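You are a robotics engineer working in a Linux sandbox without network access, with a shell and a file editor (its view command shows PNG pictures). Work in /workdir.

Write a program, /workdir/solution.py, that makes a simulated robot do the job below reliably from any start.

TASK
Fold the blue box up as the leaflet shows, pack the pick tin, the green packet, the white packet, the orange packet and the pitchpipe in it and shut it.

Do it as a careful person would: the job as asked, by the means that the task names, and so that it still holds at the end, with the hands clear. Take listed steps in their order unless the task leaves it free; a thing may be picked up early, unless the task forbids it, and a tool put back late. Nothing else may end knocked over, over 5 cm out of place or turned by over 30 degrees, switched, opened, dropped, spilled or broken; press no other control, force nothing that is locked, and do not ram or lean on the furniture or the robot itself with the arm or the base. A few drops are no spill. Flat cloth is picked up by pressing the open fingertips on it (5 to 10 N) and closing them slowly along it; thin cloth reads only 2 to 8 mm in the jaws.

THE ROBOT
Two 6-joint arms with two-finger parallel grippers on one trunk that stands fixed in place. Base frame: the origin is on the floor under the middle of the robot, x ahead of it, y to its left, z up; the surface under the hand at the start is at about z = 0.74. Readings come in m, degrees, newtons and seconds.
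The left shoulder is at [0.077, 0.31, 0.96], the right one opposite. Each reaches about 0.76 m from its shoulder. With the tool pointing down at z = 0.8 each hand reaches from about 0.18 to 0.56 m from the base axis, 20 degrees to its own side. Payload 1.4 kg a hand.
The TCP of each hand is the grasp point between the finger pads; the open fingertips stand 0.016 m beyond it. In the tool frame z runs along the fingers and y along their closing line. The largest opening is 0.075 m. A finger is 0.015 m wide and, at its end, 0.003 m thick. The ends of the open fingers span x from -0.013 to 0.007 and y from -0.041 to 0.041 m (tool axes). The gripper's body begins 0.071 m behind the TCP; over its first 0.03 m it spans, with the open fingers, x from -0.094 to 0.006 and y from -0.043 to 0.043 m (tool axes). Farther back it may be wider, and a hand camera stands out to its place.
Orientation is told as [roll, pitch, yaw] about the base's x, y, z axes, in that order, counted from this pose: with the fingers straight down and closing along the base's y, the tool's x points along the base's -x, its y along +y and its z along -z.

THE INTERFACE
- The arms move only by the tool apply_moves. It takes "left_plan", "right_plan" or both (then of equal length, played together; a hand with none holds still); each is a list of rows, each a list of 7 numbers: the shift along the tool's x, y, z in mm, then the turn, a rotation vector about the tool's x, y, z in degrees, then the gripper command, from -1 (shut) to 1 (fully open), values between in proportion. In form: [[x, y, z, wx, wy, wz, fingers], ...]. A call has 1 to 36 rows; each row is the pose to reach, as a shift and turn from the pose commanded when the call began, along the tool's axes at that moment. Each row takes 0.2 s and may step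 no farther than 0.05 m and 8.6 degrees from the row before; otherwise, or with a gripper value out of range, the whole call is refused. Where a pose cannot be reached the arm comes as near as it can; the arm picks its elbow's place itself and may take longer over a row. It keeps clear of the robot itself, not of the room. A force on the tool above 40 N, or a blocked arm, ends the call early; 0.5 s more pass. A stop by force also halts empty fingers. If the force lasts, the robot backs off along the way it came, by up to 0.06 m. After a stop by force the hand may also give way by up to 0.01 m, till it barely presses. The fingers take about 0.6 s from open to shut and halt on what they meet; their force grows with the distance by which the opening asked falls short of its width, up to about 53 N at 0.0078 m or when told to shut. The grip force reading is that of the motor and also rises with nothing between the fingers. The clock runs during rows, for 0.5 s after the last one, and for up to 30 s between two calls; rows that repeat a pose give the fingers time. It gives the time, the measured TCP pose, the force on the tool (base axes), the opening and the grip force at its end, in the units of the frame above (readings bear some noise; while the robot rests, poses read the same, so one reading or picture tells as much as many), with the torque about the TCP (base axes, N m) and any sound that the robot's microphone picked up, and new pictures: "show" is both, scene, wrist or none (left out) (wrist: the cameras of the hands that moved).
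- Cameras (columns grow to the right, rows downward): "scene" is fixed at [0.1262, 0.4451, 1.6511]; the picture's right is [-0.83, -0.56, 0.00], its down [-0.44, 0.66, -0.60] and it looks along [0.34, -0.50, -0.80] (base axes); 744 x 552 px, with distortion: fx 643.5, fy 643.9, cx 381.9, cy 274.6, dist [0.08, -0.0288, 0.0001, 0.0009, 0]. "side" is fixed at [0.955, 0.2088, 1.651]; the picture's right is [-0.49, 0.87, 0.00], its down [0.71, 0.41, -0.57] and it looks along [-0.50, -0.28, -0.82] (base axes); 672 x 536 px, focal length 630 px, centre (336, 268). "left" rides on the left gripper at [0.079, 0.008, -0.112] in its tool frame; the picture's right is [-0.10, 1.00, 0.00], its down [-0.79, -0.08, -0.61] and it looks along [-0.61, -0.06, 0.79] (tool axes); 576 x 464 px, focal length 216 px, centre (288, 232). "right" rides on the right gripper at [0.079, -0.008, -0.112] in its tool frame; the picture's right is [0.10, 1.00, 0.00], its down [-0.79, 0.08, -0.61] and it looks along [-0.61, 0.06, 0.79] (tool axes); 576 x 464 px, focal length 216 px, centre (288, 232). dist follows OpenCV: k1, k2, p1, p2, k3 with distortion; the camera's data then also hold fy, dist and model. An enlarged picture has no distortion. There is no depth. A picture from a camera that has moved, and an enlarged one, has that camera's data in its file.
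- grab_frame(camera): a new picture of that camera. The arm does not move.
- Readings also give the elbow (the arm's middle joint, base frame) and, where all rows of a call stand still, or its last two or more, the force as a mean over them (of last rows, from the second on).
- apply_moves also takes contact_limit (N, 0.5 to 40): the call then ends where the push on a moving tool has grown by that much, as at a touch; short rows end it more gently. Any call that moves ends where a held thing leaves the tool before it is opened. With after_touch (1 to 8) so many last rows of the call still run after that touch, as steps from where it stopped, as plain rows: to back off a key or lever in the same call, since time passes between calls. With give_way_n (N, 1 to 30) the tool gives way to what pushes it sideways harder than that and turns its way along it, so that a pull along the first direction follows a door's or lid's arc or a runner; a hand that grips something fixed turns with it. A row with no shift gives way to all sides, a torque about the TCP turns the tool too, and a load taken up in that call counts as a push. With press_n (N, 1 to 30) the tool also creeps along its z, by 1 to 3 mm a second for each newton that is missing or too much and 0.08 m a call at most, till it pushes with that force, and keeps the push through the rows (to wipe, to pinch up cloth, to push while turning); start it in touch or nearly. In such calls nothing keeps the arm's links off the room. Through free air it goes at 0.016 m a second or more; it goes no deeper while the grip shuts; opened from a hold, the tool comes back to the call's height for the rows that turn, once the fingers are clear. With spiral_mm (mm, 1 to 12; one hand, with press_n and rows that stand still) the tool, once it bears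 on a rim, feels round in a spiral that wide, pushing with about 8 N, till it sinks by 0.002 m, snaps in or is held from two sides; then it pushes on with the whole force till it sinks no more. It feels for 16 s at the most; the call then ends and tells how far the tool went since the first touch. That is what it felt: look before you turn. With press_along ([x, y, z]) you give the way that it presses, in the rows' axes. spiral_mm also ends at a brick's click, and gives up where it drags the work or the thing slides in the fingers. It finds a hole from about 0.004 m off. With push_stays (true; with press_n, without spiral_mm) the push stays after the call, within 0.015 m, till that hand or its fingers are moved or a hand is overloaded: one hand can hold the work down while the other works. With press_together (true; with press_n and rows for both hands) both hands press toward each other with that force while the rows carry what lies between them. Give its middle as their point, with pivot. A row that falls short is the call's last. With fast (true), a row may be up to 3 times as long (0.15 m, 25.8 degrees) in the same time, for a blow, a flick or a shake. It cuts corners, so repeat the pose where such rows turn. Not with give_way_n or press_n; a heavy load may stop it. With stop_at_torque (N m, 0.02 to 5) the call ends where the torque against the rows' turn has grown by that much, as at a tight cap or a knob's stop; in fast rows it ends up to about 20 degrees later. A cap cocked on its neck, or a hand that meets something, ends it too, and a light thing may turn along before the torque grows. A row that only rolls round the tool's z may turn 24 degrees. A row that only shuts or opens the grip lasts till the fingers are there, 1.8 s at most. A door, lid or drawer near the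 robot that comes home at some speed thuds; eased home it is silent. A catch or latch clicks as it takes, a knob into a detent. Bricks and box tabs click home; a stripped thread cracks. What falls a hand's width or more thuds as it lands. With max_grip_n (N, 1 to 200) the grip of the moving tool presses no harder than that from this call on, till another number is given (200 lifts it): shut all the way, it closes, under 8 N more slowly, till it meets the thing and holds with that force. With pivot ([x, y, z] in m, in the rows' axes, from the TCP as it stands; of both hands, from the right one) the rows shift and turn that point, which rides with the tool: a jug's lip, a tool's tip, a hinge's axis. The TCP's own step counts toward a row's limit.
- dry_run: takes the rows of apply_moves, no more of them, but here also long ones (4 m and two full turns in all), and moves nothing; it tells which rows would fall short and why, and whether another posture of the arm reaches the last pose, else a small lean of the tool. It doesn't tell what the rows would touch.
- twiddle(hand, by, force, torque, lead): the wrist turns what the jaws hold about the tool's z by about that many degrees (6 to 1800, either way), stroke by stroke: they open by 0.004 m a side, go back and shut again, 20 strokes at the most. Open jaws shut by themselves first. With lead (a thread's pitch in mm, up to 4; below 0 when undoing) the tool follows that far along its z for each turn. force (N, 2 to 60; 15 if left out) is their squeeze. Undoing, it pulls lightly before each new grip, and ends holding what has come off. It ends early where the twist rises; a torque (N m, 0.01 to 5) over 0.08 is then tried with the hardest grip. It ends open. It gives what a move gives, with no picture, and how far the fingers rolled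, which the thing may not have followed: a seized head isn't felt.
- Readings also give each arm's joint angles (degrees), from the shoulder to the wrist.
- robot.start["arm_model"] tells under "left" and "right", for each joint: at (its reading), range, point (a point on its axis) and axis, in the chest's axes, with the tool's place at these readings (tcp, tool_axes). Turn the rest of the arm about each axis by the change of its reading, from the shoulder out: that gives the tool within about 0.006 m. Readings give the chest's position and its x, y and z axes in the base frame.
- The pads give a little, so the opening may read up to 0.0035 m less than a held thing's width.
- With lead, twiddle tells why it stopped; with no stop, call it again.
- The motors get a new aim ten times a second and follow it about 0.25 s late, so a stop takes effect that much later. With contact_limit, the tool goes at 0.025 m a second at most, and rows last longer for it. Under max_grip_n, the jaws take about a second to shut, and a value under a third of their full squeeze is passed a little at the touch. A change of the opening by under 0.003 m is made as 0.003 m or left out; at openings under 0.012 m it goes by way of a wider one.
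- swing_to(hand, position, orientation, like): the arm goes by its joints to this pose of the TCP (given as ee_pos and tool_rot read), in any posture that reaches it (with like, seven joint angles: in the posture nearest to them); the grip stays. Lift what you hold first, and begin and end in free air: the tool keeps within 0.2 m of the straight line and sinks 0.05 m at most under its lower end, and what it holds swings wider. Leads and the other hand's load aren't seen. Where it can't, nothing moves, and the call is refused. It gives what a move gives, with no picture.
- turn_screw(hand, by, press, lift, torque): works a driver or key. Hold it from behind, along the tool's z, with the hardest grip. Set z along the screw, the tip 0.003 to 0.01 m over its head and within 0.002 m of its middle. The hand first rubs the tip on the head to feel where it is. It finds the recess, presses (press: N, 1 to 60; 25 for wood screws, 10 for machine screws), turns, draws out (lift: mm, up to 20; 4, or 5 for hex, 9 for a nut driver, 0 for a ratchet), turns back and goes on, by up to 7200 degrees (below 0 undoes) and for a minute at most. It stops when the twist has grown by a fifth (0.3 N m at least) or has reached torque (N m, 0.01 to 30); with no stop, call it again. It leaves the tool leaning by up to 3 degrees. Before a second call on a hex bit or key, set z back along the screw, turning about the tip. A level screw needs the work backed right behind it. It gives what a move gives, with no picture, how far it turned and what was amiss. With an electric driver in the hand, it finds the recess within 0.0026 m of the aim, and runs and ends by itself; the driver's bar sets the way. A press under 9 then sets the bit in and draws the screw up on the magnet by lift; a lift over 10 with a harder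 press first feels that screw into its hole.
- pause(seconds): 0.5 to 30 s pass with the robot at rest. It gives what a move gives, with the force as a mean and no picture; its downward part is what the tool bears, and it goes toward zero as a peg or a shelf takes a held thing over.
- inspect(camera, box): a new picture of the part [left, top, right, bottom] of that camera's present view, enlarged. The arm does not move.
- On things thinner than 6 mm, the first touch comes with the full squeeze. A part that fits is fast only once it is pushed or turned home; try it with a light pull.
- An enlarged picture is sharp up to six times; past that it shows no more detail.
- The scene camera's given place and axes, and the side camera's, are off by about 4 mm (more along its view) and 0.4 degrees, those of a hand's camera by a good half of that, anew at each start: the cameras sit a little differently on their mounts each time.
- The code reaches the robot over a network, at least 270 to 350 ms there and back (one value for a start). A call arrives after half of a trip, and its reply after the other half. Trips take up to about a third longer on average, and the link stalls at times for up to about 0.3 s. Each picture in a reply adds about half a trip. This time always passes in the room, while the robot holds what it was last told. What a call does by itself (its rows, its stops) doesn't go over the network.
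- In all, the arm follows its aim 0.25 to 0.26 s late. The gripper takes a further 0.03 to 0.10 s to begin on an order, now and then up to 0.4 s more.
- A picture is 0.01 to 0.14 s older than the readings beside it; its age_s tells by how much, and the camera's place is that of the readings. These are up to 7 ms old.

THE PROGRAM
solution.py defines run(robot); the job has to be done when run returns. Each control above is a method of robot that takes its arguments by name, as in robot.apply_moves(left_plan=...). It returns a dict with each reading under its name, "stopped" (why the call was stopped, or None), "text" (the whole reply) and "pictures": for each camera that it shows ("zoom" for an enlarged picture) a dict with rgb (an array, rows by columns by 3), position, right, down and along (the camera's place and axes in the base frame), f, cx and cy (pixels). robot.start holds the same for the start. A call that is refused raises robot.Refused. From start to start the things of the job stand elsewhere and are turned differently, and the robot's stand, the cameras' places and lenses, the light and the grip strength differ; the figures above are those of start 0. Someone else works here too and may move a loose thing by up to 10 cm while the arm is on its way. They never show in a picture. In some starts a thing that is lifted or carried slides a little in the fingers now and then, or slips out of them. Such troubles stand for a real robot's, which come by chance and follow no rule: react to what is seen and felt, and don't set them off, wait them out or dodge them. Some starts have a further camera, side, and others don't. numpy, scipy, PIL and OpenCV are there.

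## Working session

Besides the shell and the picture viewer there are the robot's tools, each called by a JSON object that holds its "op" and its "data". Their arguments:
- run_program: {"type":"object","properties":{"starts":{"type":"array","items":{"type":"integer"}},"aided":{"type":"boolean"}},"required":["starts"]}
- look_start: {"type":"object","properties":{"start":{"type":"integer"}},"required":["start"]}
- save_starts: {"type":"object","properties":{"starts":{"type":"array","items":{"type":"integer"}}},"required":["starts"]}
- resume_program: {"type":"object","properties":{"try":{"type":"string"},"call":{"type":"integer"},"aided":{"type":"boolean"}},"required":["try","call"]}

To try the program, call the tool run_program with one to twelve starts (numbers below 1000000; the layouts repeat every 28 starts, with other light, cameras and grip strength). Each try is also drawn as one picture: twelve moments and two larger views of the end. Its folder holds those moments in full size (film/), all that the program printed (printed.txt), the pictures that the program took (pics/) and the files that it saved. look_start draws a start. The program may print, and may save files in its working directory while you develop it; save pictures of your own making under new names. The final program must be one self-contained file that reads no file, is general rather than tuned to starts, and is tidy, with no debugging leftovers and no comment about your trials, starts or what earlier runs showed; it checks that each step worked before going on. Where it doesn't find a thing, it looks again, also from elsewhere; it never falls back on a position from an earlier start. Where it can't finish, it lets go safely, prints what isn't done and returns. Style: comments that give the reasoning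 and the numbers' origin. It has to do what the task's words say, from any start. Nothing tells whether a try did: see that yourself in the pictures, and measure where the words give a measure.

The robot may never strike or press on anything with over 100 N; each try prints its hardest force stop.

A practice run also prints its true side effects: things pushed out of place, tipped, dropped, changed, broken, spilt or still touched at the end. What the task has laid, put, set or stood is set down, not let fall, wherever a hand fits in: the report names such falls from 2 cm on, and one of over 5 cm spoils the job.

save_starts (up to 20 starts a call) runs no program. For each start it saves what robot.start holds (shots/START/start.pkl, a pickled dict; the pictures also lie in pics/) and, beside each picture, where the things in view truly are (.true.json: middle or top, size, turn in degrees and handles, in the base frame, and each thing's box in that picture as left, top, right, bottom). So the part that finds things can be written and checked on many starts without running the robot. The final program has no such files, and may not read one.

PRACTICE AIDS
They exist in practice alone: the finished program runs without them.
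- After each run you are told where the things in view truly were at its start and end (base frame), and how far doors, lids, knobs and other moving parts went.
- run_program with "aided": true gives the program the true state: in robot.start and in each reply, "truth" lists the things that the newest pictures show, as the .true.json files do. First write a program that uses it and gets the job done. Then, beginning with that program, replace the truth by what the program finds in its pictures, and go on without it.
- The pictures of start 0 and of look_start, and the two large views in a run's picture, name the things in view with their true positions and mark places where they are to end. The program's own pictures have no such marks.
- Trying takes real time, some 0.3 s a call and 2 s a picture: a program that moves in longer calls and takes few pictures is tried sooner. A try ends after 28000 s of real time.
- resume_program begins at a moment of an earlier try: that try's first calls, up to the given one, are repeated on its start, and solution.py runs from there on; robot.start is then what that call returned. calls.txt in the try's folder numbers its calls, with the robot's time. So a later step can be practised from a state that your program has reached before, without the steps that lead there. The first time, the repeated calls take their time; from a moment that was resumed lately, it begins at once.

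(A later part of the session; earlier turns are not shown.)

```bash
cd /workdir; cat src/60_job.py
```

```text
# --------------------------------------------------------------------------- the job

# Card springs back: a crease that is held for 3 s comes to rest at about 0.58 of the angle at
# which it was held. So each one is folded well beyond where it is to stay.
DWELL = 3.0


def behind(panel, angles, x, y, lean, force=0.0, yaw=0.0):
    """Shut fingers that just touch a panel's outer face, with their ends over its point (x, y)."""
    t = panel_poses(angles)[panel]
    tip = Tip(on_panel(panel, angles, x, y, 0), lean, yaw)
    face = apply(inverse(t) @ tip.pose(np.eye(4)), np.vstack([FINE_FACE, FINE_FACE * [1, -1, 1]]) * MM)
    depth = face[inside(PANELS[panel].outline, face[:, :2]), 2].max() / MM
    return tip.but(place=tip.place - t[:3, 2] * depth, push=force * t[:3, 2])


class Job(Workplace):
    """The leaflet's steps. Places are in mm in the box's frame; the right hand does most work."""

    def lay_out(self):
        """Put the blank where both hands reach all of it, with its lid away from the robot."""
        self.station = on_table(0.435, self.lane())
        self.until('lay the blank out', lambda: not self.misplaced(), self.settle)

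    def lane(self):
        """The y at which the box is worked: between the table's middle, where there is most room,
        and 0.08 m to the right, where both hands reach best."""
        return (apply(self.table, [0.19, 0.355, 0])[1] - 0.08) / 2

    def prise(self, panel, edge, out, yaw=0, nod=0):
        """Raise a flat panel by some 13 degrees, enough for a finger to get under it.

        One fingertip stands on the table beyond the free edge, and the other on the card within
        the crease. They squeeze about as hard as the inner one's friction bears, and the edge
        clings to the outer one as the hand rocks inward."""
        out = np.array(out)
        outer = int(np.sign(rot_z(yaw)[:2, 1] @ out))

        def tip(finger, rock, z, width=74):  # the jaws' middle stays 38 mm within the edge
            place = edge + out * (finger * width / 2 - 38)
            return Tip((*place, z), (nod, 0) - rock * out, yaw, width, finger * outer)

        landing = tip(1, -7, 0).shifted(*9 * out, 0)
        self.approach(right=landing.shifted(0, 0, 65))
        self.expect({panel: (13, 0, 40)})
        self.go(right=[landing.shifted(0, 0, 14)])
        self.go(step=8, right=[landing, landing.pressing(4), tip(1, -7, 0).pressing(4, -3 * out),
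                               tip(0, -3.5, CARD / 2).pressing(15, -out)])
        self.hands.grip('right', 0, 15)
        width = self.hands.width('right')
        rock = 33 if width > 34 else 0  # else the finger has slid over the edge
        self.go(turn=4, dwell=2, right=[tip(-1, r, CARD, width).but(squeeze=True).pressing(18) for r in (0, rock)])
        self.hands.opening['right'] = self.hands.width('right')
        self.go(dwell=0.4, grip=200, right=[tip(0, rock, 36, 72)])
        self.go(right=[tip(0, rock / 2, 80, 72)])

    def hold(self, hand, tip, force):
        """Press the box down with a hand that is over the place."""
        self.go(**{hand: [tip.shifted(0, 0, 15)]})
        self.go(step=8, **{hand: [tip, tip.pressing(force)]})

    def sweep(self, panel, x, edge, nod, last_lean, furthest, hardest):
        """One hand presses the card to the table, and the other takes a side or a wing over, whose
        free edge (at y = ±edge in the blank) is off the table.

        That edge clings to a finger's flank and won't slide along it, so the tip follows an arc
        that keeps the edge 10 mm up the flank. The crease's resistance grows with its angle."""
        hand = panel.split()[0]
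        s, helper = SIGN[hand], OTHER[hand]

        def tip(angle, least=0):
            lean = np.interp(angle, (25, 45, 85, 135), (26 + 0.7 * rise, 26, 23, last_lean))
            below = 10 * math.sin(math.radians(min(90, lean + angle)))
            force = np.interp(angle, (0, furthest - 15, furthest), (0, 8.5, hardest))
            touch = behind(panel, {panel: angle}, x, s * (edge - below), (nod, s * lean), force)
            push = touch.push * [1, 0, 1] - [0, s * max(least, -s * touch.push[1]), 0]
            # Pushed along the table, a leaning finger would dig into it, so it lifts off early.
            x_, y, z = touch.place
            return touch.but(place=(x_, y, max(z, 5 if rise else 4) + 4 * (rise > 0) * (now + 5 < angle < 70)), push=push)

        # The wings are off the table while the lid is, which goes down once the finger is under one.
        # Both hands then push sideways, or the edge would slide down the flank and shove the box off.
        height = on_panel(PANELS[panel].parent, self.box.angles, x, 0, 0)[2]
        rise = min(height, 22) if height > 4 else 0
        now, least = max(self.angle(panel), rise), 3.5 * (rise > 0)
        entry, holder = tip(now).shifted(0, s * 14, 0), Tip((x, -s * 12, CARD), (nod - 4, -s * 27))
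        firm = holder.pressing(22, (0, s * least))
        touch = holder.shifted(0, 0, height) if rise else firm
        self.approach(**{hand: entry.shifted(0, s * 10, 75), helper: holder.shifted(0, 0, 80)})
        self.expect({panel: (0.58 * furthest, 0, 120)} | dict.fromkeys(carried_by(panel)[1:], (-15, -60, 10)))
        self.go(step=15, **{helper: [holder.shifted(0, 0, 40), holder.shifted(0, 0, height), touch],
                            hand: [entry.shifted(0, s * 8, 28)]})
        if rise:
            self.go(step=5, **{hand: [entry, tip(now, 1), tip(now + 5, least)], helper: [touch, touch, firm.but(push=(0, s * least, -3))]})
        angles = [*np.arange(now + 12, furthest - 20, 18), furthest - 15, furthest]
        self.go(step=8, dwell=DWELL, **{hand: [entry, tip(now)] * (not rise) + [tip(a, least) for a in angles],
                                        helper: [firm]})
        self.go(step=15, **{hand: [tip(furthest - 25).shifted(0, 0, 3), tip(furthest - 50).shifted(0, 0, 8),
                                   tip(80).shifted(0, s * 8, 20), tip(80).shifted(0, s * 20, 55)]})
        self.go(step=15, **{helper: [holder, holder.shifted(0, 0, 30), holder.shifted(0, 0, 85)]})

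    # ---- 2: the sides

    def raise_sides(self):
        """The sides have to rest nearly upright: else their ears stand too high, and jam under the
        inner wall. Beyond 135 degrees the ears meet the flat end walls and give way outward."""
        for side, s in SIGN.items():
            def attempt():
                self.until(f'prise up the {panel}', lambda: self.angle(panel) > 8,
                           lambda: self.prise(panel, (0, s * 133.2), (0, s), nod=-4))
                self.sweep(panel, 0, 133.2, 0, 11, 149, 17)

            panel = side + ' side'
            self.until(f'fold the {panel}', lambda: self.angle(panel) > 70, attempt)

    # ---- 3: the ears

    def turn_ears(self):
        for side, (end, e) in itertools.product(HANDS, (('front', -1), ('back', 1))):
            panel = f'{side} {end} ear'
            self.until(f'fold the {panel} in', lambda: self.angle(panel) > 72,
                       lambda: self.turn_ear(panel, side, e))

    def turn_ear(self, panel, hand, e):
        """Take an ear round its crease (e: -1 in front, 1 behind) and squeeze it against its side,
        while the other hand holds the floor down. The finger starts low and leans out, so that it
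        tips the ear's end up; else that end digs into the floor."""
        s, helper = SIGN[hand], OTHER[hand]

        def tip(angle, z, lean, force=0.0, radius=44 if e < 0 else 41):
            c, n = math.cos(math.radians(angle)), math.sin(math.radians(angle))
            nod = 16 if e > 0 else np.clip(8 + angle / 3, 5, 26)
            return Tip((e * (68 + radius * c), s * (89 - radius * n), z), (-nod, s * lean),
                       push=(-e * force * n, -s * force * c, 0))

        now = min(self.angle(panel), 0)
        first, holder = tip(now - 22, 9, 30, radius=50), Tip((-35 if e < 0 else 0, -s * 28, CARD), (-5, -s * 26))
        self.approach(**{hand: first.shifted(0, s * 15, 60), helper: holder.shifted(0, 0, 70)})
        self.expect({panel: (88, -60, 120), hand + ' side': (80, 50, 95)})
        self.hold(helper, holder, 22)
        self.go(**{hand: [first]})
        self.go(step=10, dwell=DWELL, **{hand: [
            tip(now, 9, 30), tip(0, 9, 30), tip(20, 10, 30, 1.5), tip(40, 12, 30, 3), tip(60, 19, 24, 4),
            tip(80, 27, 16, 4), tip(100, 32, 8, 4), tip(118, 23, 0, 4), tip(135, 14, -2, 5, 38)]})
        self.go(step=15, **{hand: [tip(115, 12, 0), tip(90, 11, 8), tip(65, 11, 12), tip(45, 12, 15),
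                                   tip(45, 75, 15)]})
        if e > 0:  # the ears have pushed the side outward a little, so it is stood up again
            upright = behind(hand + ' side', {hand + ' side': 90}, 20, s * 124, (-12, s * 12), 3)
            self.go(step=15, dwell=1, **{hand: [upright.shifted(0, s * 25, 35), upright.shifted(0, s * 20, 0), upright]})
            self.go(step=15, **{hand: [upright.shifted(0, s * 18, 0), upright.shifted(0, s * 22, 40)]})
        self.go(**{helper: [holder.shifted(0, 0, 20), holder.shifted(0, 0, 70)]})

    # ---- 4 and 5: the front wall, and the inner wall rolled over it

    def build_front(self):
        """The front wall stays up only while the inner wall holds it, and the tabs click home."""
        self.hands.clicks = 0
        self.until('lock the front wall', lambda: self.angle('front') > 80 and self.hands.clicks > 0,
                   self.roll_front)
        self.box = self.box.folded({'top': 90, 'inner': 90})

    def roll_front(self):
        """The left hand pinches the left side upright and presses the box down, while the right one
        brings up the front wall and rolls the inner wall over the ears."""
        slope = 90 - self.angle('left side')
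        slant, pinch = Tip((5, 87.5, 3), (-8, slope), 0, 34), Tip((5, 86.5, 3), (-8, 0))
        self.approach(left=slant.shifted(0, 65 * math.tan(math.radians(slope)), 65),
                      right=Tip((-175, -45, 100), (-8, 0), 90))
        self.go(left=[slant.shifted(0, 2, 10)])
        self.go(step=8, dwell=0.4, left=[pinch.but(width=16), pinch.but(width=10).pressing(4), pinch.pressing(4)])
        front, curl = self.angle('front'), self.angle('top') + self.angle('inner')
        self.expect({h + ' side': (90, 60, 95) for h in HANDS} | {'front': (90, 0, 100), 'inner': (98, 0, 110)})
        if front < 30 or curl < 50:
            self.lift_front(pinch, front, curl)
        else:  # it has sprung back from an earlier attempt; the inner finger passes high over the strip
            start = self.outside(front, 36, -36, 72).shifted(-12, 0, 0)
            self.go(left=[pinch.pressing(14)], right=[start.shifted(-10, 0, 45), start])
            self.go(step=9, right=[self.outside(angle, 36, -36, 72) for angle in (front, (front + 90) / 2, 90)]
                    + [self.outside(88, *way) for way in ((36, -32, 58), (36, -8, 47), (27, 0, 36))])
        self.lock_front(pinch)

    @staticmethod
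    def outside(front, height, nod, width):
        """Open jaws with the outer pad on the front wall, its end this far up that wall."""
        overhang = (48 - height) * max(0, math.tan(math.radians(nod + 90 - front)))
        return Tip(on_panel('front', {'front': front}, -71.5 - height, -50, 0.5 + overhang), (nod, -18), 90, width, 1)

    def lift_front(self, pinch, front, curl):
        """One finger carries the inner wall up and over, which brings the front wall after it. To let
        it under that wall's edge, the left hand first tips the box up a little."""
        def lifting(front, curl, nod, along=0.0):
            # The edge clings 10 mm up the finger's flank while the finger pushes along the card.
            # The strip's two creases give in about the ratio that the pictures show.
            edge = on_panel('inner', {'front': front, 'top': 0.3 * curl, 'inner': 0.7 * curl}, -173.7, -45, 0)
            push = rot_vec((0, front + curl, 0)) @ [along, 0, 2 * (curl > 0)]
            return Tip(edge + rot_vec((0, nod, 0)) @ [-4, 0, -10], (nod, 0), 90, push=push)

        def carried(front, top, inner, nod, width, force):
            a = front + top + inner
            place = on_panel('inner', {'front': front, 'top': top, 'inner': inner}, -160, -50, 2.5)
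            push = rot_vec((0, a, 0)) @ [0, 0, force]
            return Tip(place, (nod, max(-18, 15 - a / 5)), 90, width, -1, np.minimum(push, (np.inf, np.inf, 0)))

        height = on_panel('inner', self.box.angles, -173.7, -45, 0)[2]
        tilt = math.degrees(max(0, 20 - height) / 245)  # the edge lies 245 mm from the back crease
        front = max(front, 9 - curl / 2)
        entry = lifting(front, curl, -8).shifted(-10, 0, 0)
        self.go(step=15, left=[pinch.but(carry=turn_about(PANELS['floor'].point, (0, 1, 0), tilt))], right=[entry])
        self.go(step=7, right=[lifting(front, curl, -14, 2)])
        self.go(step=4, left=[pinch, pinch.pressing(14)], right=[lifting(front, curl, -14, 4)])
        self.go(step=7, right=[lifting(f, max(c, curl), nod, along) for f, c, nod, along in
                               ((front - 3, 20, -14, 5), (15, 27, -17, 4), (28, 32, -20, 2), (42, 36, -20, 0))
                               if f > front - 4])
        # The three creases give one after the other. The jaws open early, since they lag, and then
        # the finger would slide toward the creases; the other finger comes down outside the wall.
        self.go(step=9, right=[carried(*way) for way in (
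            (62, 10, 9, -20, 30, 2), (84, 8, 7, -20, 66, 3), (90, 20, 11, -18, 66, 6), (90, 42, 12, -14, 66, 6),
            (88, 62, 11, -9, 66, 6), (86, 80, 11, -5, 66, 7), (85, 94, 14, -5, 66, 8), (86, 97, 35, -3, 54, 7),
            (88, 97, 58, 0, 30, 3))])

    def lock_front(self, pinch):
        """Squeezed low down by a rising finger, the tabs scrape over the floor to its slots; the hand
        leans inward, or its pads would squash the wall's top. The left hand then presses that top's
        inner edge, which takes the tabs home at 20 to 25 N if the squeeze is a light one."""
        self.go(step=6, right=[self.outside(90, 18, 0, 22), self.outside(90, 6, 4, 28)])
        self.go(step=2, right=[self.outside(90, height, 4, width) for height, width in ((6, 24), (7, 20), (9, 16))])
        astride = self.outside(90, 11, 4, 12.5).but(squeeze=True)
        for force in (12, 24):
            self.go(dwell=1.2, grip=force, right=[astride])
            if self.hands.width('right') < 10.5:  # three layers of card
                break
        if self.hands.width('right') > 15:
            raise Trouble('the inner wall has not come down')
        free, top = pinch.but(width=30), Tip((-66, 47, 50), (6, 30))
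        self.go(left=[free.shifted(0, 0, 1), free.shifted(0, 0, 65), top.shifted(20, 20, 25), top.shifted(0, 0, 9)])
        self.go(step=4, dwell=1.2, left=[top, top.pressing(25)])
        self.hands.grip('right', 20)
        astride = Tip((-68.5, -50, 10), (0, -18), 90, 40)
        self.go(dwell=1, right=[astride, astride.shifted(0, -20, 70)])
        self.go(left=[top.shifted(0, 0, 8), top.shifted(0, 40, 45)])

    # ---- 6 and 7: the back wall, the flap and the wings

    def crease_back(self):
        self.until('crease the back wall', lambda: self.angle('back') > 28 and self.angle('floor') < 8,
                   self.roll_tray)

    def roll_tray(self):
        """The back wall lies flat between the floor and the lid, out of any finger's reach. So the
        tray is taken by its right side and stood on that wall, which makes the same fold. It is
        then put down nearer to the robot, where the hands reach the lid."""
        def about_crease(tilt, back=0.0, lift=1.0):
            return pose((-back * MM, 0, lift * MM)) @ turn_about(PANELS['floor'].point, (0, 1, 0), tilt)

        tilt = self.angle('floor') if self.angle('floor') > 8 else 0.0
        pinch = Tip((22, -86.5, 13), (-50, 0), carry=about_crease(tilt, lift=0))
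        self.approach(right=pinch.but(width=30).shifted(0, 0, 70))
        self.go(right=[pinch.but(width=30).shifted(0, 0, 4)])
        self.go(step=8, dwell=0.4, right=[pinch.but(width=16), pinch.but(width=8), pinch])

        edge = apply(self.table, [0, 0.355, 0])[0]
        self.station = on_table(max(0.35, edge + 0.08), self.lane() - 0.005, -5)
        # Upright, the hand leans 40 degrees outward and reaches only to x = 0.32, so the tray slides
        # toward the robot as it rolls; its crease stays 25 mm or more within the table's edge.
        slide = (self.station[0, 3] + 0.0715 - max(0.31, edge + 0.025)) / MM
        self.box = Box(self.station, self.box.angles)
        self.expect({'floor': (0, 0, 60), 'back': (38, 0, 60)})

        def rolled(tilt, lift=1.0):
            return pinch.but(carry=about_crease(tilt, slide * max(0, tilt - 8) / 82, lift))

        self.go(step=20, holding=True, right=[rolled(max(tilt, 8), 3)])
        self.go(step=15, turn=6, dwell=DWELL, holding=True,
                right=[rolled(t) for t in (20, 30, 45, 60, 75, 90) if t > tilt])
        self.go(step=15, turn=6, holding=True,
                right=[rolled(75), rolled(60, 2), rolled(45, 3), rolled(20, 3), rolled(0, 2), rolled(0, 0)])
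        free = pinch.but(width=24, carry=pose())
        self.go(right=[free, free.but(lean=(-35, 0)).shifted(0, 0, 20),
                       free.but(lean=(-20, 0)).shifted(0, 0, 70)])

    def fold_flap(self):
        def attempt():
            self.crease_back()
            self.fork_flap()

        self.until('fold the flap', lambda: self.angle('flap') > 40 and self.angle('back') < 20, attempt)

    def fork_flap(self):
        """The raised lid is taken between the open jaws, one finger behind the flap and one on the
        lid's face. They shut as they lay the lid back, which folds the flap and flattens the back
        wall again, so that the wings can be pressed against the table."""
        def fork(back, nod, width, inward=25, force=0, pull=0):
            a = math.radians(back)
            return Tip(on_panel('lid', {'back': back}, 251.5 - inward, -35, -CARD), (nod, -8), 90, width, 1,
                       (force * math.sin(a) - pull, 0, -force * math.cos(a)))

        def closing(back, nod, force=0):
            # The flap's end (38.4 mm from its crease) stays at the depth on the outer finger at
            # which it was caught, as it won't slide there.
            slope = math.radians(back + nod)
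            share = min(1, (depth - 25 * math.sin(slope)) / 38.4)
            return fork(back, nod, max(25, 38.4 * math.sqrt(1 - share ** 2) + 25 * math.cos(slope) - 4),
                        force=force, pull=4)

        holder = Tip((-25, 20, CARD), (-14, 0), -20, 60)
        self.approach(left=holder.shifted(0, 0, 80),
                      right=fork(self.angle('back'), -17, 72, 29).shifted(-12, 0, 45))
        self.hold('left', holder, 20)
        back = self.angle('back')
        depth = 63 * math.sin(math.radians(back - 17))
        self.expect({'back': (10, 0, 45), 'flap': (52, 0, 80)})
        self.go(right=[fork(back, -17, 72, 29)])
        self.go(step=8, right=[closing(back, -17)])
        self.go(step=8, right=[closing(0.7 * back + 3.6, -20, 1),
                               closing(0.4 * back + 7.2, -24, 2), closing(12, -31, 3)])
        self.go(step=8, dwell=DWELL, right=[fork(10, -28, 8, 8, 2)])
        self.go(step=15, right=[fork(11, -28, 50, 15), fork(22, -25, 50, 15),
                                fork(22, -25, 50, 15).shifted(-20, 0, 50)])
        self.go(left=[holder.shifted(0, 0, 20), holder.shifted(0, 0, 60), holder.shifted(0, 60, 75)])

    def fold_wings(self):
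        def attempt():
            if on_panel(panel, self.box.angles, 192, SIGN[side] * 120.3, 0)[2] < 6:
                self.prise(panel, (192, SIGN[side] * 120.3), (0, SIGN[side]), nod=-24)
            else:
                self.sweep(panel, 188, 120.3, -26, 22, 160, 10)

        for side in HANDS:
            panel = side + ' wing'
            self.until(f'fold the {panel}', lambda: self.angle(panel) > 86, attempt)

    # ---- the things

    def pack(self):
        self.until('pack all five things', lambda: len(self.packed) == len(THINGS), self.pack_next, tries=20)

    def pack_next(self):
        """Pack the first thing that is still waiting, or lay it so that it can be."""
        for thing in (thing for thing in THINGS if thing not in self.packed):
            if thing not in self.places:
                self.locate(thing, 'right')
            try:
                if way := self.way_to_slot(thing, self.places[thing]):
                    self.carry(thing, *way)
                elif not self.in_box(thing) and not self.bring_near(thing):
                    del self.places[thing]  # something else may have been taken for it
                    continue
            except Slipped:
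                print(f'The {thing.name} slipped.')
                self.let_go()
                self.locate(thing, 'right')
            # One that lies in the box, but not quite clear of the wings or the flap, is laid once more.
            if self.in_box(thing, 14 if thing in self.laid else 0) and gap(self.places[thing], self.slot(thing))[0] < 0.02:
                self.packed.add(thing)
            elif self.in_box(thing):
                self.laid.add(thing)
            return
        raise Trouble('no hand can get at the rest')

    def bring_near(self, thing):
        """Lay a thing beside the box, turned for its slot; failing that, take it half the way."""
        def packable(goal):  # even if the thing ends a little off it
            return all(self.way_to_slot(thing, goal @ pose(0.01 * off, rot_z(10 * off[0])))
                       for off in np.array([(0, 0, 0), (1, 1, 0), (-1, -1, 0)]))

        here, outlines = self.places[thing], self.box.outlines()
        side = np.sign(apply(inverse(self.box.frame), here[:3, 3])[1])
        beside = apply(self.box.frame, [0.02, side * 0.18, 0])
        goals = (on_table(*spot[:2], thing.slot[2] + turn) for spot in self.free_spots(thing, outlines, beside)
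                 for turn in (0, 180, 35, 215, -35, 145))
        halfway = (pose(spot, here[:3, :3]) for spot in self.free_spots(thing, outlines, (here[:3, 3] + beside) / 2))
        return self.shift_thing(thing, filter(packable, goals)) or self.shift_thing(thing, halfway)

    def slot(self, thing):
        """A thing's place on the floor, moved by up to 6 mm where a neighbour lies off its own."""
        def room(shift):
            low, high = nominal + shift - half, nominal + shift + half
            gaps = [(np.maximum(low - other[1], other[0] - high) - (0, 9)).max()  # 9 mm for a finger
                    for other in map(self.extent, self.packed)]
            return min(6, *gaps, *(low - FREE_FLOOR[0]), *(FREE_FLOOR[1] - high)) - 0.1 * np.abs(shift).sum()

        nominal, half = np.array(thing.slot[:2]), (thing.footprint() @ rot_z(thing.slot[2])).max(0)[:2] / MM
        x, y = nominal + max(itertools.product(range(-6, 7, 2), repeat=2), key=room)
        return self.box.frame @ pose((x * MM, y * MM, CARD * MM))

    def way_to_slot(self, thing, frame):
        """How to take a thing from here to its slot, where the jaws close along y, or None."""
        turns = range(0, 360, 30) if thing.round else (thing.slot[2], thing.slot[2] + 180)
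        turns, slot = [turn for turn in turns if abs(wrap(heading(frame) + turn)) < 110], self.slot(thing)
        for grip in self.grips(thing, frame, sorted(turns, key=lambda t: abs(wrap(heading(frame) + t))),
                               [(-18, 0), (-26, 0), (-9, 0)]):
            if lift := self.lift_for(thing, grip, slot):
                return grip, slot, lift
        return None

    # ---- 8: the lid

    def shut(self):
        def closure():
            return self.angle('back') + self.angle('lid')

        def attempt():
            try:
                if closure() < 155:
                    self.swing_lid()
                else:  # it stays so low only where the flap's end is caught on or behind the front wall
                    self.approach(right=self.straddle(self.angle('lid'), 85).shifted(-8, 0, 45))
                if closure() < 170:
                    self.tuck_flap()
                self.press_lid()
            finally:
                self.expect({'back': (88, 0, 95), 'flap': (88, 30, 115), 'lid': (92, 0, 95)})

        self.until('shut the lid', lambda: closure() > 176 and self.angle('back') > 80, attempt)

    def swing_lid(self):
        """The right hand hooks a finger behind the flap and draws the lid over the box, while the left
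        one holds the front wall down. The lid stays nearly in line with the back wall until that
        stands, so that the wings pass over the ears."""
        def hook(back, lid, flap, nod):
            # At first the flap's end lies on the finger's flank, and later the finger's end on the flap.
            # The flap is bent by some 12 degrees more, so that its spring makes it cling.
            slope = max(back + lid + flap, 90 - nod)
            end = on_panel('flap', {'back': back, 'lid': lid, 'flap': flap}, 289.9, -30, 0)
            return Tip(end + rot_vec((0, -slope, 0)) @ [-22, 0, -4], (nod, -18), 90)

        now = [self.angle(name) for name in ('back', 'lid', 'flap')]
        way = [hook(*np.maximum(now, angles), nod) for *angles, nod in (
            (0, 0, 0, -24), (0, 0, 66, -24), (20, 4, 66, -24), (34, 9, 66, -24), (50, 18, 66, -24),
            (70, 25, 66, -24), (85, 30, 66, -26), (90, 42, 66, -30), (90, 52, 68, -32))]
        holder = Tip((-68, 55, 51), (-33, 40), -80)
        self.approach(left=holder.shifted(0, 0, 30), right=way[0].shifted(6, 0, 50))
        self.go(step=8, left=[holder, holder.pressing(10)],
                right=[way[0].shifted(6, 0, 25), way[0].shifted(10, 0, 0)])
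        self.expect({'back': (90, 0, 95), 'flap': (58, 30, 80), 'lid': (55, 0, 95)})
        self.go(step=15, right=way)
        self.go(step=15, left=[holder, holder.shifted(-5, 12, 8), holder.shifted(-10, 70, 25)])
        self.go(step=8, right=[hook(90, 59, 70, -34)])
        self.look()
        if self.angle('back') < 75 or self.angle('lid') < 45:
            raise Trouble('the lid has not come along')

    @staticmethod
    def straddle(lid, flap, force=0):
        """Open jaws astride the corner of lid and flap, the front finger's end 22 mm down the flap. At a
        flap of 106 degrees the rear one just touches the lid, and keeps the push from opening it."""
        angles = {'back': 90, 'lid': lid, 'flap': flap}
        return Tip(on_panel('flap', angles, 273.5, -15, 1), (min(32 - lid, -33), -18), 90, 29, 1,
                   force * panel_poses(angles)['flap'][:3, 2])

    @staticmethod
    def on_lid(lid, nod):
        """The rear finger's end on the lid, 22 mm from the flap."""
        return Tip(on_panel('lid', {'back': 90, 'lid': lid}, 229.5, -15, 1), (nod, -18), 90, 34, -1)

    def tuck_flap(self):
        """Bend the flap so far that its end passes behind the front wall (98 degrees is the least), and
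        lower it in. That takes 10 N, so the left hand stands behind the box as a stop."""
        stop, now = Tip((86, 0, 0), (-9, 30), -4, 55, 1), max(58, self.angle('lid'))
        self.travel(left=stop.shifted(15, 30, 60))
        self.go(left=[stop.shifted(10, 0, 20)])
        self.go(step=6, left=[stop.shifted(1, 0, 8), stop, stop.pressing(15)])
        self.go(step=6, right=[self.straddle(now, 68).shifted(0, -5, 3)])
        self.go(step=6, dwell=1, right=[self.straddle(max(now, lid), flap, force) for lid, flap, force in
                                        ((61, 85, 1), (64, 98, 2), (65, 106, 3), (65, 106, 10))])
        self.expect({'flap': (100, 60, 115), 'lid': (max(now, 67), 50, 85)})
        self.look()
        self.go(step=4, right=[self.straddle(lid, 106, 10) for lid in (70, 75, 79) if lid > min(now, 78)])
        self.go(step=4, right=[self.straddle(80, 100, 2), self.on_lid(82, -28).pressing(2)])
        self.go(step=15, left=[stop.shifted(3, 0, 5), stop.shifted(10, 10, 20),
                               stop.shifted(15, 60, 60), Tip((100, 130, 90), (-10, 20), 0, 50)])
        self.go(step=6, right=[self.on_lid(83, -8).pressing(2)])

    def press_lid(self):
        """The flap's spring against the inner wall keeps the lid where it is pressed to."""
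        shut = self.on_lid(90, 0)
        self.go(step=6, dwell=DWELL, right=[self.on_lid(85, 0), shut.pressing(10)])
        self.go(step=15, right=[shut.shifted(0, 0, 10), shut.shifted(0, -30, 80), shut.shifted(-20, -40, 170)])

    def steps(self):
        return [self.survey, self.lay_out, self.raise_sides, self.turn_ears, self.build_front,
                self.crease_back, self.fold_flap, self.fold_wings, self.pack, self.shut, self.travel_alone]


def run(robot):
    job = Job(robot)
    for step in job.steps():
        try:
            step()
        except Trouble as trouble:
            print(f'Not done: {trouble}.')
            job.let_go()
            return
    print('The box is folded, packed and shut.')
```

```bash
cd /workdir; cat src/50_place.py
```

```text
# --------------------------------------------------------------------------- the workplace

# What stands around the table, as blocks in the frame at its front right corner (m), measured in
# views from above and made 8 mm larger for the error of that frame.
ROOM = [((0, 0, -0.05), (0.8, 0.7, -0.005)),  # the table itself, which the tips may come close to
        ((-0.1, -0.2, -0.7), (1, 0, 1)),  # the wall
        ((0.03, 0.715, -0.7), (1, 1.5, 0.115)),  # the bench
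        ((0.137, 0.67, 0.105), (0.193, 0.97, 0.195)),  # the brush that overhangs the bench
        ((0.53, 0.1, 0), (0.8, 0.65, 0.3))]  # the leaflet
PARKED = {'left': Tip((270, 420, 1020), yaw=-35), 'right': Tip((260, -270, 1000), yaw=25)}
# Where the fingers come down beside the flat blank, for its sides and for the lid's wings.
LANES = {'side': rectangle(-20, 45, -165, 165) * MM, 'wing': rectangle(95, 155, -165, 165) * MM}
# Where the flat blank is pressed to drag it: on its ears. A larger panel would spread the push,
# and with it the table's friction, so widely that the fingers slip when they turn the blank.
PRESS_POINTS = np.array([(x, y, CARD + 2) for x in (-96, 93) for y in (-109, 109)])
# How a thing is taken: the tip stands in `frame`, which lies under the thing's middle, and `rim`
# holds points around the thing's underside in that frame.
Grip = collections.namedtuple('Grip', 'hand tip frame rim')


def distance_map(plan, outlines):
    """For each cell of a plan, how far it is from the nearest outline (m)."""
    return cv2.distanceTransform(np.uint8(plan.draw(outlines) < 0.3), cv2.DIST_L2, 5) * plan.cell


class Workplace:
    """What is known of the table, the box and the things, and the moves that all steps share."""

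    def __init__(self, robot):
        self.hands = Hands(robot)
        self.eyes = Eyes(robot, self.hands)
        self.table = self.box = None
        self.station = None  # the frame at which the box is to lie for the present step
        self.doubts = {}  # for each crease that has been worked since the last look: its range
        self.places = {}  # the frames of the things
        self.laid, self.packed = set(), set()  # which of them have been put in the box, and are done with

    # ---- moving

    def blocks(self, without=None):
        return ([(self.table, *block) for block in ROOM] + self.box.blocks()
                + [thing.block(frame) for thing, frame in self.places.items() if thing != without])

    def go(self, step=30, turn=8, dwell=0.0, grip=None, holding=False, frame=None, **ways):
        self.hands.go(self.box.frame if frame is None else frame, ways, step, turn, dwell, grip, holding)

    def travel(self, frame=None, **goals):
        self.hands.travel(self.box.frame if frame is None else frame, goals, self.blocks())

    def travel_alone(self, frame=None, **goals):
        """Travel, and park a hand that has no goal where it is out of the way and of the picture."""
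        frame = self.box.frame if frame is None else frame
        self.travel(frame, **{h: goals.get(h) or PARKED[h].but(carry=inverse(frame)) for h in HANDS})

    def approach(self, **goals):
        """Bring the hands over their work, and see that nothing has been moved meanwhile."""
        before = self.box.frame
        self.travel_alone(**goals)
        if self.look() and self.things_on(self.work_area()) or self.misplaced(0.7):
            raise Trouble('something has been moved')
        if gap(before, self.box.frame)[0] > 0.008:
            self.travel(**goals)

    def bear(self, frame, tips, force):
        """Press shut fingers on the flat card, and learn from it how high they truly are."""
        self.go(frame=frame, step=10, **{h: [tip.shifted(0, 0, 14), tip, tip.pressing(force)]
                                         for h, tip in tips.items()})
        for hand in tips:
            self.eyes.feel(hand, TABLE + CARD * MM)

    def let_go(self):
        """Open the jaws a little where they are, and take the hands up."""
        for hand in HANDS:
            with contextlib.suppress(Trouble):
                self.hands.grip(hand, min(OPEN, self.hands.width(hand) + 16))
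        self.hands.rise(TABLE + 0.2)

    def until(self, what, done, attempt, tries=5):
        """Repeat an attempt until the pictures show that it has worked."""
        for _ in range(tries):
            if done():
                return
            try:
                self.settle()
                attempt()
            except Trouble as trouble:
                print(f'Could not {what} ({trouble}); looking again.')
                self.let_go()
            self.look(step_back=True)
        if not done():
            raise Trouble(f'could not {what}')

    # ---- looking

    def angle(self, crease):
        return self.box.angles.get(crease, 0.0)

    def expect(self, creases):
        """Note what a move should do to some creases: (likely, least, most) for each."""
        for name, (likely, *span) in creases.items():
            self.box, self.doubts[name] = creased(self.box, name, likely), span

    def over_blank(self):
        """A frame at the flat blank's middle, or as near to it as the hands reach."""
        middle = apply(self.box.frame, [0.058, 0, 0])
        return on_table(min(middle[0], 0.5), middle[1], heading(self.table))

    def tour(self):
        """Views of the blank from postures like those of the work, spread over each joint's range."""
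        views, frame = self.eyes.views(()), self.over_blank()
        for (x, y, z), (nod, tilt), yaw, aside in (((-140, 150, 170), (12, 0), -25, 0),
                                                   ((-190, 112, 75), (-3, 8), -80, 0),
                                                   ((-70, 110, 75), (-12, 25), -35, -60),
                                                   ((40, 130, 90), (-28, 15), 0, 0),
                                                   ((-110, 140, 100), (0, 10), 15, -50),
                                                   ((-50, 70, 80), (-15, 20), -10, 90)):
            tips = {h: Tip((x, s * y + aside, z), (nod, s * tilt), s * yaw) for h, s in SIGN.items()}
            if not all(self.has_room(h, [(tip, frame)], 0.015, ease=45) for h, tip in tips.items()):
                continue
            try:
                self.travel(frame, **tips)
            except Trouble:
                continue  # the other views are enough
            views += [self.eyes.view(hand) for hand in HANDS]
        return views + self.eyes.views(())

    def survey(self):
        """Find the table, the blank and the things, and learn the errors of cameras and joints."""
        self.hands.rise(1.04)
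        self.hands.travel(np.eye(4), {'left': PARKED['left']}, [])
        for _ in range(3):
            views = self.eyes.views(())
            self.table = find_table(views)
            self.box = find_box(views, Box(on_table(0.45, 0), {}), 0.35, 180)
            views = self.tour()
            self.eyes.forget()
            self.box = self.eyes.fit(views, self.box, {}, (25, 18, 12, 8, 5, 3, 2), learn=True)
            # Had the blank been moved meanwhile, the views before and after would not both agree.
            if all(met > 0.7 * n - 20 for n, met in (agreement([v], self.box) for v in views)):
                break
        else:
            raise Trouble('could not find the flat blue box')
        self.table = find_table(views)
        for thing in THINGS:
            self.find(thing, views, least=0.8)
        tips = {h: Tip((-25, s * 62, CARD + 2), (-18, s * 16)) for h, s in SIGN.items()}
        frame = self.over_blank()
        if self.reach_for_box(tips, frame):
            self.bear(frame, tips, 14)
            self.bear(frame, tips, 6)
            self.go(frame=frame, **{h: [tip.shifted(0, 0, 60)] for h, tip in tips.items()})

    def look(self, step_back=False):
        """Bring the box's place and creases up to date, if need be also from other places. Tells
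        whether one of the things has been moved."""
        def fits(box, share):
            in_view, met = agreement(views, box)
            return met > max(60, share * in_view)

        for x, y, z in ((0, 0, 0), (-60, 170, 170), (-110, 120, 220)):
            if z and step_back:
                self.travel(**{h: Tip((x, s * y, z), yaw=-s * 35) for h, s in SIGN.items()})
            views = self.eyes.views([h for h in HANDS if z or self.hands.tip(h)[2, 3] < 0.98])
            box = self.eyes.track(views, self.box, self.doubts)
            if not fits(box, 0.65):
                box = self.eyes.track(views, find_box(views, self.box, 0.15, 45), self.doubts)
            if fits(box, 0.65):
                break
        else:
            raise Trouble('the box is not to be seen as it should be')
        if fits(box, 0.8):
            box = self.eyes.fit(views, box, {n: 3 for n, a in box.angles.items() if a > 3}, (4, 2), learn=True)
        self.box, self.doubts = box, {}
        return any([self.has_moved(thing, views) for thing in list(self.places) if thing not in self.packed])

    def ground(self, points):
        """The height at which something would lie at these points; nan beside the table's top."""
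        height = np.where(self.on_top(points), TABLE, np.nan)
        for name, t in self.box.poses().items():
            if t[2, 2] > 0.9:
                local = apply(inverse(t), points)
                rise = (CARD * MM - local[..., 2]) / t[2, 2]
                over = inside(PANELS[name].outline, local[..., :2] + rise[..., None] * t[2, :2])
                height = np.where(over, points[..., 2] + rise, height)
        return height

    def on_top(self, points, margin=0.0):
        """Which points lie on the table, this far within its edges and short of the leaflet."""
        x, y = np.moveaxis(apply(inverse(self.table), points)[..., :2], -1, 0)
        return (x > margin) & (x < 0.52 - margin) & (y > margin) & (y < 0.71 - margin)

    def find(self, thing, views, span=None, close=False, least=0.55):
        """Seek a thing within `span` of where it was, or else all over the table. In full view it
        scores 0.83 to 0.95; a corner of an arm scores under 0.5, one of the leaflet up to 0.77."""
        middle = self.places[thing][:3, 3] if span else apply(self.table, [0.26, 0.35, 0])
        frame = find_thing(views, thing, middle, span or 0.45, self.ground, close, least)
        if frame is None:
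            return False
        # Its two ends look alike, so it is taken to have turned the shorter way.
        before = heading(self.places.get(thing, frame))
        turn = 0 if thing.round else wrap(heading(frame) - before, 180)
        self.places[thing] = pose(frame[:3, 3], rot_z(before + turn))
        return True

    def has_moved(self, thing, views):
        """Whether a thing is found elsewhere, after a picture has shown bare wood in its place. Views
        flatter than 37 degrees don't count: their errors are drawn out far along the table."""
        before = self.places[thing]
        views = [v for v in views if v.joints is None or unit(v.pose[:3, 3] - before[:3, 3])[2] > 0.6]
        core = apply(before, thing.footprint(-8) + [0, 0, thing.size[2] * MM])[None]
        if (max(sample(view.shows('wood'), view.project(core)).mean() for view in views) < 0.5
                or fit_thing(views, thing, before[:3, 3], 0.008, [heading(before)])[1].max() > 0.6):
            return False
        return self.find(thing, views, 0.13) and gap(before, self.places[thing])[0] > 0.015

    def locate(self, thing, hand, look_in=True):
        """Look at a thing from where the hand is; if it is not there, look all over the table."""
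        if thing in self.places:
            views = self.look_in(hand) if self.in_box(thing) and look_in else self.eyes.views([hand])
            if any(self.find(thing, views, span, close=True) for span in (0.01, 0.15)):
                return
        views = self.look_in(hand)
        for x, y, yaw, least in ((0.1, 0.16, -20, 0.8), (0.08, 0.2, 15, 0.8), (0.22, 0.17, 0, 0.6)):
            self.travel(self.table, **{h: Tip((x / MM, (0.35 + s * y) / MM, 190), (5, 0), s * yaw)
                                       for h, s in SIGN.items()})
            views += self.eyes.views(HANDS)
            if self.find(thing, views, close=True, least=least):
                return
        raise Trouble(f'the {thing.name} is not to be seen')

    def look_in(self, hand):
        """Views with a hand's camera right above the box's floor, where no wall hides anything."""
        self.travel_alone(**{hand: Tip((28, SIGN[hand] * 8, 88), (5, SIGN[hand] * 5), width=OPEN)})
        return self.eyes.views([hand])

    # ---- moving the things

    def has_room(self, hand, tips, margin, without=None, ease=0):
        """Whether a hand reaches all these (tip, frame), with this much room around it."""
        blocks = self.blocks(without)
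        for tip, frame in tips:
            q = self.hands.posture(hand, tip, frame, ease)
            if q is None or self.hands.clearance({hand: np.r_[q, tip.width]}, blocks).min() < margin:
                return False
        return True

    def grips(self, thing, frame, turns, leans):
        """The ways to take a thing that lies at this frame, with the hand turned and leaning so."""
        hands = sorted(HANDS, key=lambda h: np.linalg.norm(self.hands.chain[h].points[0] - frame[:3, 3]))
        for turn, hand, lean in itertools.product(turns, hands, leans):
            across, start = thing.size[abs(wrap(turn, 180)) < 45], frame @ pose(axes=rot_z(turn))
            width = min(across + 18 + abs(wrap(turn, 90)), OPEN)
            # The lowest corner of the fingers stays 4 mm off the table.
            tip = Tip((0, 0, 4 + np.abs(np.sin(np.radians(lean))) @ (6, width / 2)), lean, 0, width)
            if self.has_room(hand, [(tip, start), (tip.shifted(0, 0, 50), start)], 0.004, thing):
                yield Grip(hand, tip, start, thing.footprint() @ rot_z(turn))

    def lift_for(self, thing, grip, end):
        """How high a thing has to be lifted (mm) to take the grip's frame to `end`: a little, or
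        over the box's walls. None if the hand can't do it."""
        hand, tip, start, rim = grip
        down = tip.but(width=tip.width - 10).shifted(0, 0, 2)
        if gap(start, end)[1] > 120 or not self.has_room(hand, [(down, end)], -0.001, thing):
            return None
        frames = [blend(end, start, k / 12) for k in range(13)]
        for lift in (15, 26, 57):
            underside = np.vstack([apply(frame, rim + [0, 0, (lift + 4) * MM]) for frame in frames])
            way = [(down.shifted(0, 0, max(50, lift + 15)), end)]
            way += [(down.shifted(0, 0, lift), frame) for frame in frames]
            if (distances(self.blocks(thing), np.insert(underside, 3, 0, axis=1)).min() > 0.009
                    and self.has_room(hand, way, 0.005, thing)):
                return lift
        return None

    def carry(self, thing, grip, end, lift):
        """Take a thing and set it down with the grip's frame at `end`. Nothing is taken where a
        closer look shows it elsewhere."""
        hand, tip, start, _ = grip
        before = self.places[thing]
        self.travel_alone(start, **{hand: tip.shifted(0, 0, 50)})
        self.locate(thing, hand, look_in=False)
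        shift, turn = gap(before, self.places[thing])
        if shift > 0.012 or turn > 15:
            return
        start = self.places[thing] @ inverse(before) @ start
        self.travel_alone(start, **{hand: tip.shifted(0, 0, 40)})
        self.go(frame=start, step=15, dwell=0.2, **{hand: [tip]})
        self.hands.grip(hand, 0, 25)
        across = self.hands.width(hand)
        if not 10 < across < tip.width - 5:
            raise Trouble(f'the jaws did not close on the {thing.name}')
        held = tip.but(width=across, squeeze=True)
        self.go(frame=start, step=20, holding=True, **{hand: [held.shifted(0, 0, lift)]})
        self.go(frame=end, step=25, holding=True, **{hand: [held.shifted(0, 0, lift)]})
        self.places[thing] = end @ inverse(start) @ self.places[thing]
        self.go(frame=end, step=12, dwell=0.2, holding=True, **{hand: [held.shifted(0, 0, 8), held.pressing(2)]})
        self.hands.opening[hand] = across + 8
        free = tip.but(width=across + 8)
        self.go(frame=end, dwell=0.4, grip=200, **{hand: [free]})
        self.go(frame=end, step=15, **{hand: [free.shifted(0, 0, 20), free.shifted(0, 0, max(50, lift + 15))]})
        self.locate(thing, hand)

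    def extent(self, thing):
        """The low and the high corner of a thing in the box's frame (mm)."""
        rim = apply(inverse(self.box.frame) @ self.places[thing], thing.footprint())[:, :2] / MM
        return np.array([rim.min(0), rim.max(0)])

    def in_box(self, thing, slack=14.0):
        """Whether a thing lies within the free part of the floor, or at most this far (mm) beyond it."""
        low, high = self.extent(thing) - FREE_FLOOR
        return max(*-low, high[0] - 5, high[1]) < slack  # the back ears give way by 5 mm

    def free_spots(self, thing, keep_out, near):
        """The 25 points next to `near` that leave a thing 20 mm clear of `keep_out` and the others."""
        plan = Plan(self.places[thing][:3, 3], 0.3, 0.005)
        radius = np.linalg.norm(thing.footprint(), axis=1).max()
        others = [apply(frame, t.footprint()) for t, frame in self.places.items() if t != thing]
        good = self.on_top(plan.points, 0.065) & (distance_map(plan, others + keep_out) > radius + 0.02)
        spots = plan.points[::4, ::4][good[::4, ::4]]
        return spots[np.argsort(np.linalg.norm(spots - near, axis=1))[:25]]

    def shift_thing(self, thing, goals):
        """Move a thing to the first of these frames that a hand can take it to. The pads also hold
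        it when they meet its faces 30 degrees askew, which helps in tight places."""
        here, goals = self.places[thing], list(itertools.islice(goals, 16))
        turns = [0, 180, 90, 270] + [k + skew for skew in (15, -15, 30, -30) for k in (0, 180)]
        for tilt in (0, -9, 9):
            leans = [(nod, tilt) for nod in (-18, -8, -28, -38, -48, 5, 18)]
            for grip, goal in ((grip, goal) for grip in self.grips(thing, here, turns, leans) for goal in goals):
                end = goal @ inverse(here) @ grip.frame
                if lift := self.lift_for(thing, grip, end):
                    self.carry(thing, grip, end, lift)
                    return True
        return False

    def things_on(self, outlines):
        """The things outside the box that lie within 8 mm of these outlines."""
        def touches(thing, frame):
            plan = Plan(frame[:3, 3], 0.06, 0.002)
            return (plan.draw([apply(frame, thing.footprint(8))]) * plan.draw(outlines)).max() > 0.5

        return [t for t, frame in self.places.items() if not self.in_box(t) and touches(t, frame)]

    def make_room(self, keep_out):
        for _ in range(3):
            for thing in self.things_on(keep_out):
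                here = self.places[thing]
                spots = self.free_spots(thing, keep_out, here[:3, 3])
                self.shift_thing(thing, (pose(spot, here[:3, :3]) for spot in spots))

    # ---- moving the box

    def nodded(self, hand, tip, end):
        """The tip, nodded just enough for the hand to follow the box to this frame, or None."""
        def follows(tip, frame):
            return (self.hands.posture(hand, tip, frame) is not None
                    and self.has_room(hand, [(tip.shifted(0, 0, 40), frame)], 0.005))

        for nod in (*range(-10, -52, -8), 4):
            tip = tip.but(lean=(rot_z(tip.yaw) @ [nod, 0, 0])[:2])
            if all(follows(tip, blend(self.box.frame, end, share)) for share in (0, 1, 0.5)):
                return tip
        return None

    def reach_for_box(self, tips, frame=None):
        """Bring hands over the box. Tells whether all is still where it was."""
        before = self.box.frame
        self.travel_alone(frame, **{h: tip.shifted(0, 0, 55) for h, tip in tips.items()})
        return not self.look() and gap(before, self.box.frame)[0] < 0.012

    def drag(self, end):
        """Press on the flat blank with both hands and take it along: the fingers grip card (0.75)
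        better than the table does (0.55). That friction holds the soft arms back, so each pulls by
        about as much, and aims ahead by what it still lags. Before the fingers lift, their aims
        are brought back to where they are."""
        def lag(hand):
            return (tips[hand].place - apply(inverse(end), self.hands.tip(hand)[:3, 3]) / MM)[:2]

        def at_most(vector, limit):
            return vector * limit / max(limit, np.linalg.norm(vector))

        def presser(hand, point):
            x, y, _ = point - apply(inverse(halfway), self.hands.chain[hand].points[0]) / MM
            return self.nodded(hand, Tip(point, yaw=math.degrees(math.atan2(y, x))), end)

        def awkwardness(pair):  # the hands like to be side by side, and near to the robot
            left, right = apply(halfway, np.array(pair) * MM)
            return unit(right - left)[1] + max(left[0], right[0])

        halfway = blend(self.box.frame, end, 0.5)
        for pair in sorted(itertools.permutations(PRESS_POINTS, 2), key=awkwardness)[:5]:
            tips = {hand: presser(hand, point) for hand, point in zip(HANDS, pair)}
            if all(tips.values()):
                break
        else:
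            raise Trouble('the hands do not reach the blank')
        if not self.reach_for_box(tips):
            return
        self.bear(self.box.frame, tips, 12)
        back, self.box = inverse(end) @ self.box.frame, Box(end, self.box.angles)
        pull, ahead = {h: at_most(lag(h), 5.5) for h in HANDS}, {h: np.zeros(2) for h in HANDS}
        self.go(**{h: [tip.but(carry=back).pressing(12, pull[h])] for h, tip in tips.items()})
        for _ in range(3):
            self.go(step=15, turn=5, **{h: [tip.shifted(*ahead[h], 0).pressing(12, pull[h])]
                                        for h, tip in tips.items()})
            if all(np.linalg.norm(lag(h)) < 3 for h in HANDS):
                break
            ahead = {h: at_most(ahead[h] + lag(h), 15) for h in HANDS}
        tips = {h: tip.shifted(*-lag(h), 0) for h, tip in tips.items()}
        self.go(**{h: [tip.pressing(12), tip, tip.shifted(0, 0, 8), tip.shifted(0, 0, 70)]
                   for h, tip in tips.items()})

    def tow(self, end):
        """Pinch a standing side and lead the box over the table by it."""
        for hand in HANDS[::-1]:
            pinch = self.nodded(hand, Tip((0, SIGN[hand] * 90, 18), width=44), end)
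            if pinch and self.angle(hand + ' side') > 55:
                break
        else:
            raise Trouble('no hand reaches a side of the box')
        if not self.reach_for_box({hand: pinch}):
            return
        shut = pinch.but(width=0).shifted(0, -SIGN[hand] * 3.5, 0)
        self.go(step=15, dwell=0.4, **{hand: [pinch, shut]})
        self.box = Box(end, self.box.angles)
        self.go(step=15, turn=5, dwell=0.4, holding=True, **{hand: [shut.shifted(0, 0, 1)]})
        self.go(**{hand: [pinch, pinch.shifted(0, 0, 55)]})

    def misplaced(self, strictness=1.0):
        shift, turn = gap(self.box.frame, self.station)
        closing = self.angle('lid') > 20  # then no hand can get at a side, so it is left where it is
        return not closing and max(shift / 0.022, turn / 8) * strictness > 1

    def settle(self):
        """Bring the box to its station, and the things out of its way."""
        strictness = 1.0
        for stroke in range(9):
            if not self.misplaced(strictness):
                self.make_room(self.work_area())
                return
            strictness = 2.0 if stroke < 4 else 1.1
            # It is turned about a point near the blank's middle, where it sweeps least table.
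            pivot = pose((0.05, 0, 0))
            start, goal = self.box.frame @ pivot, self.station @ pivot
            strokes = math.ceil(gap(start, goal)[1] / 50 + 0.01)
            way = [blend(start, goal, k / (10 * strokes)) @ inverse(pivot) for k in range(10 * strokes + 1)]
            self.make_room([o for frame in way for o in Box(frame, self.box.angles).outlines()]
                           + self.work_area())
            standing = max(self.angle(h + ' side') for h in HANDS) > 55
            (self.tow if standing else self.drag)(way[10])
            self.look(step_back=True)
        raise Trouble('the box does not come to its place')

    def work_area(self):
        """The part of the table that the box and the fingers need at the station."""
        outlines = Box(self.station, self.box.angles).outlines()
        return outlines + [apply(self.station, lane) for panel, lane in LANES.items()
                           if min(self.angle(f'{h} {panel}') for h in HANDS) < 60]
```

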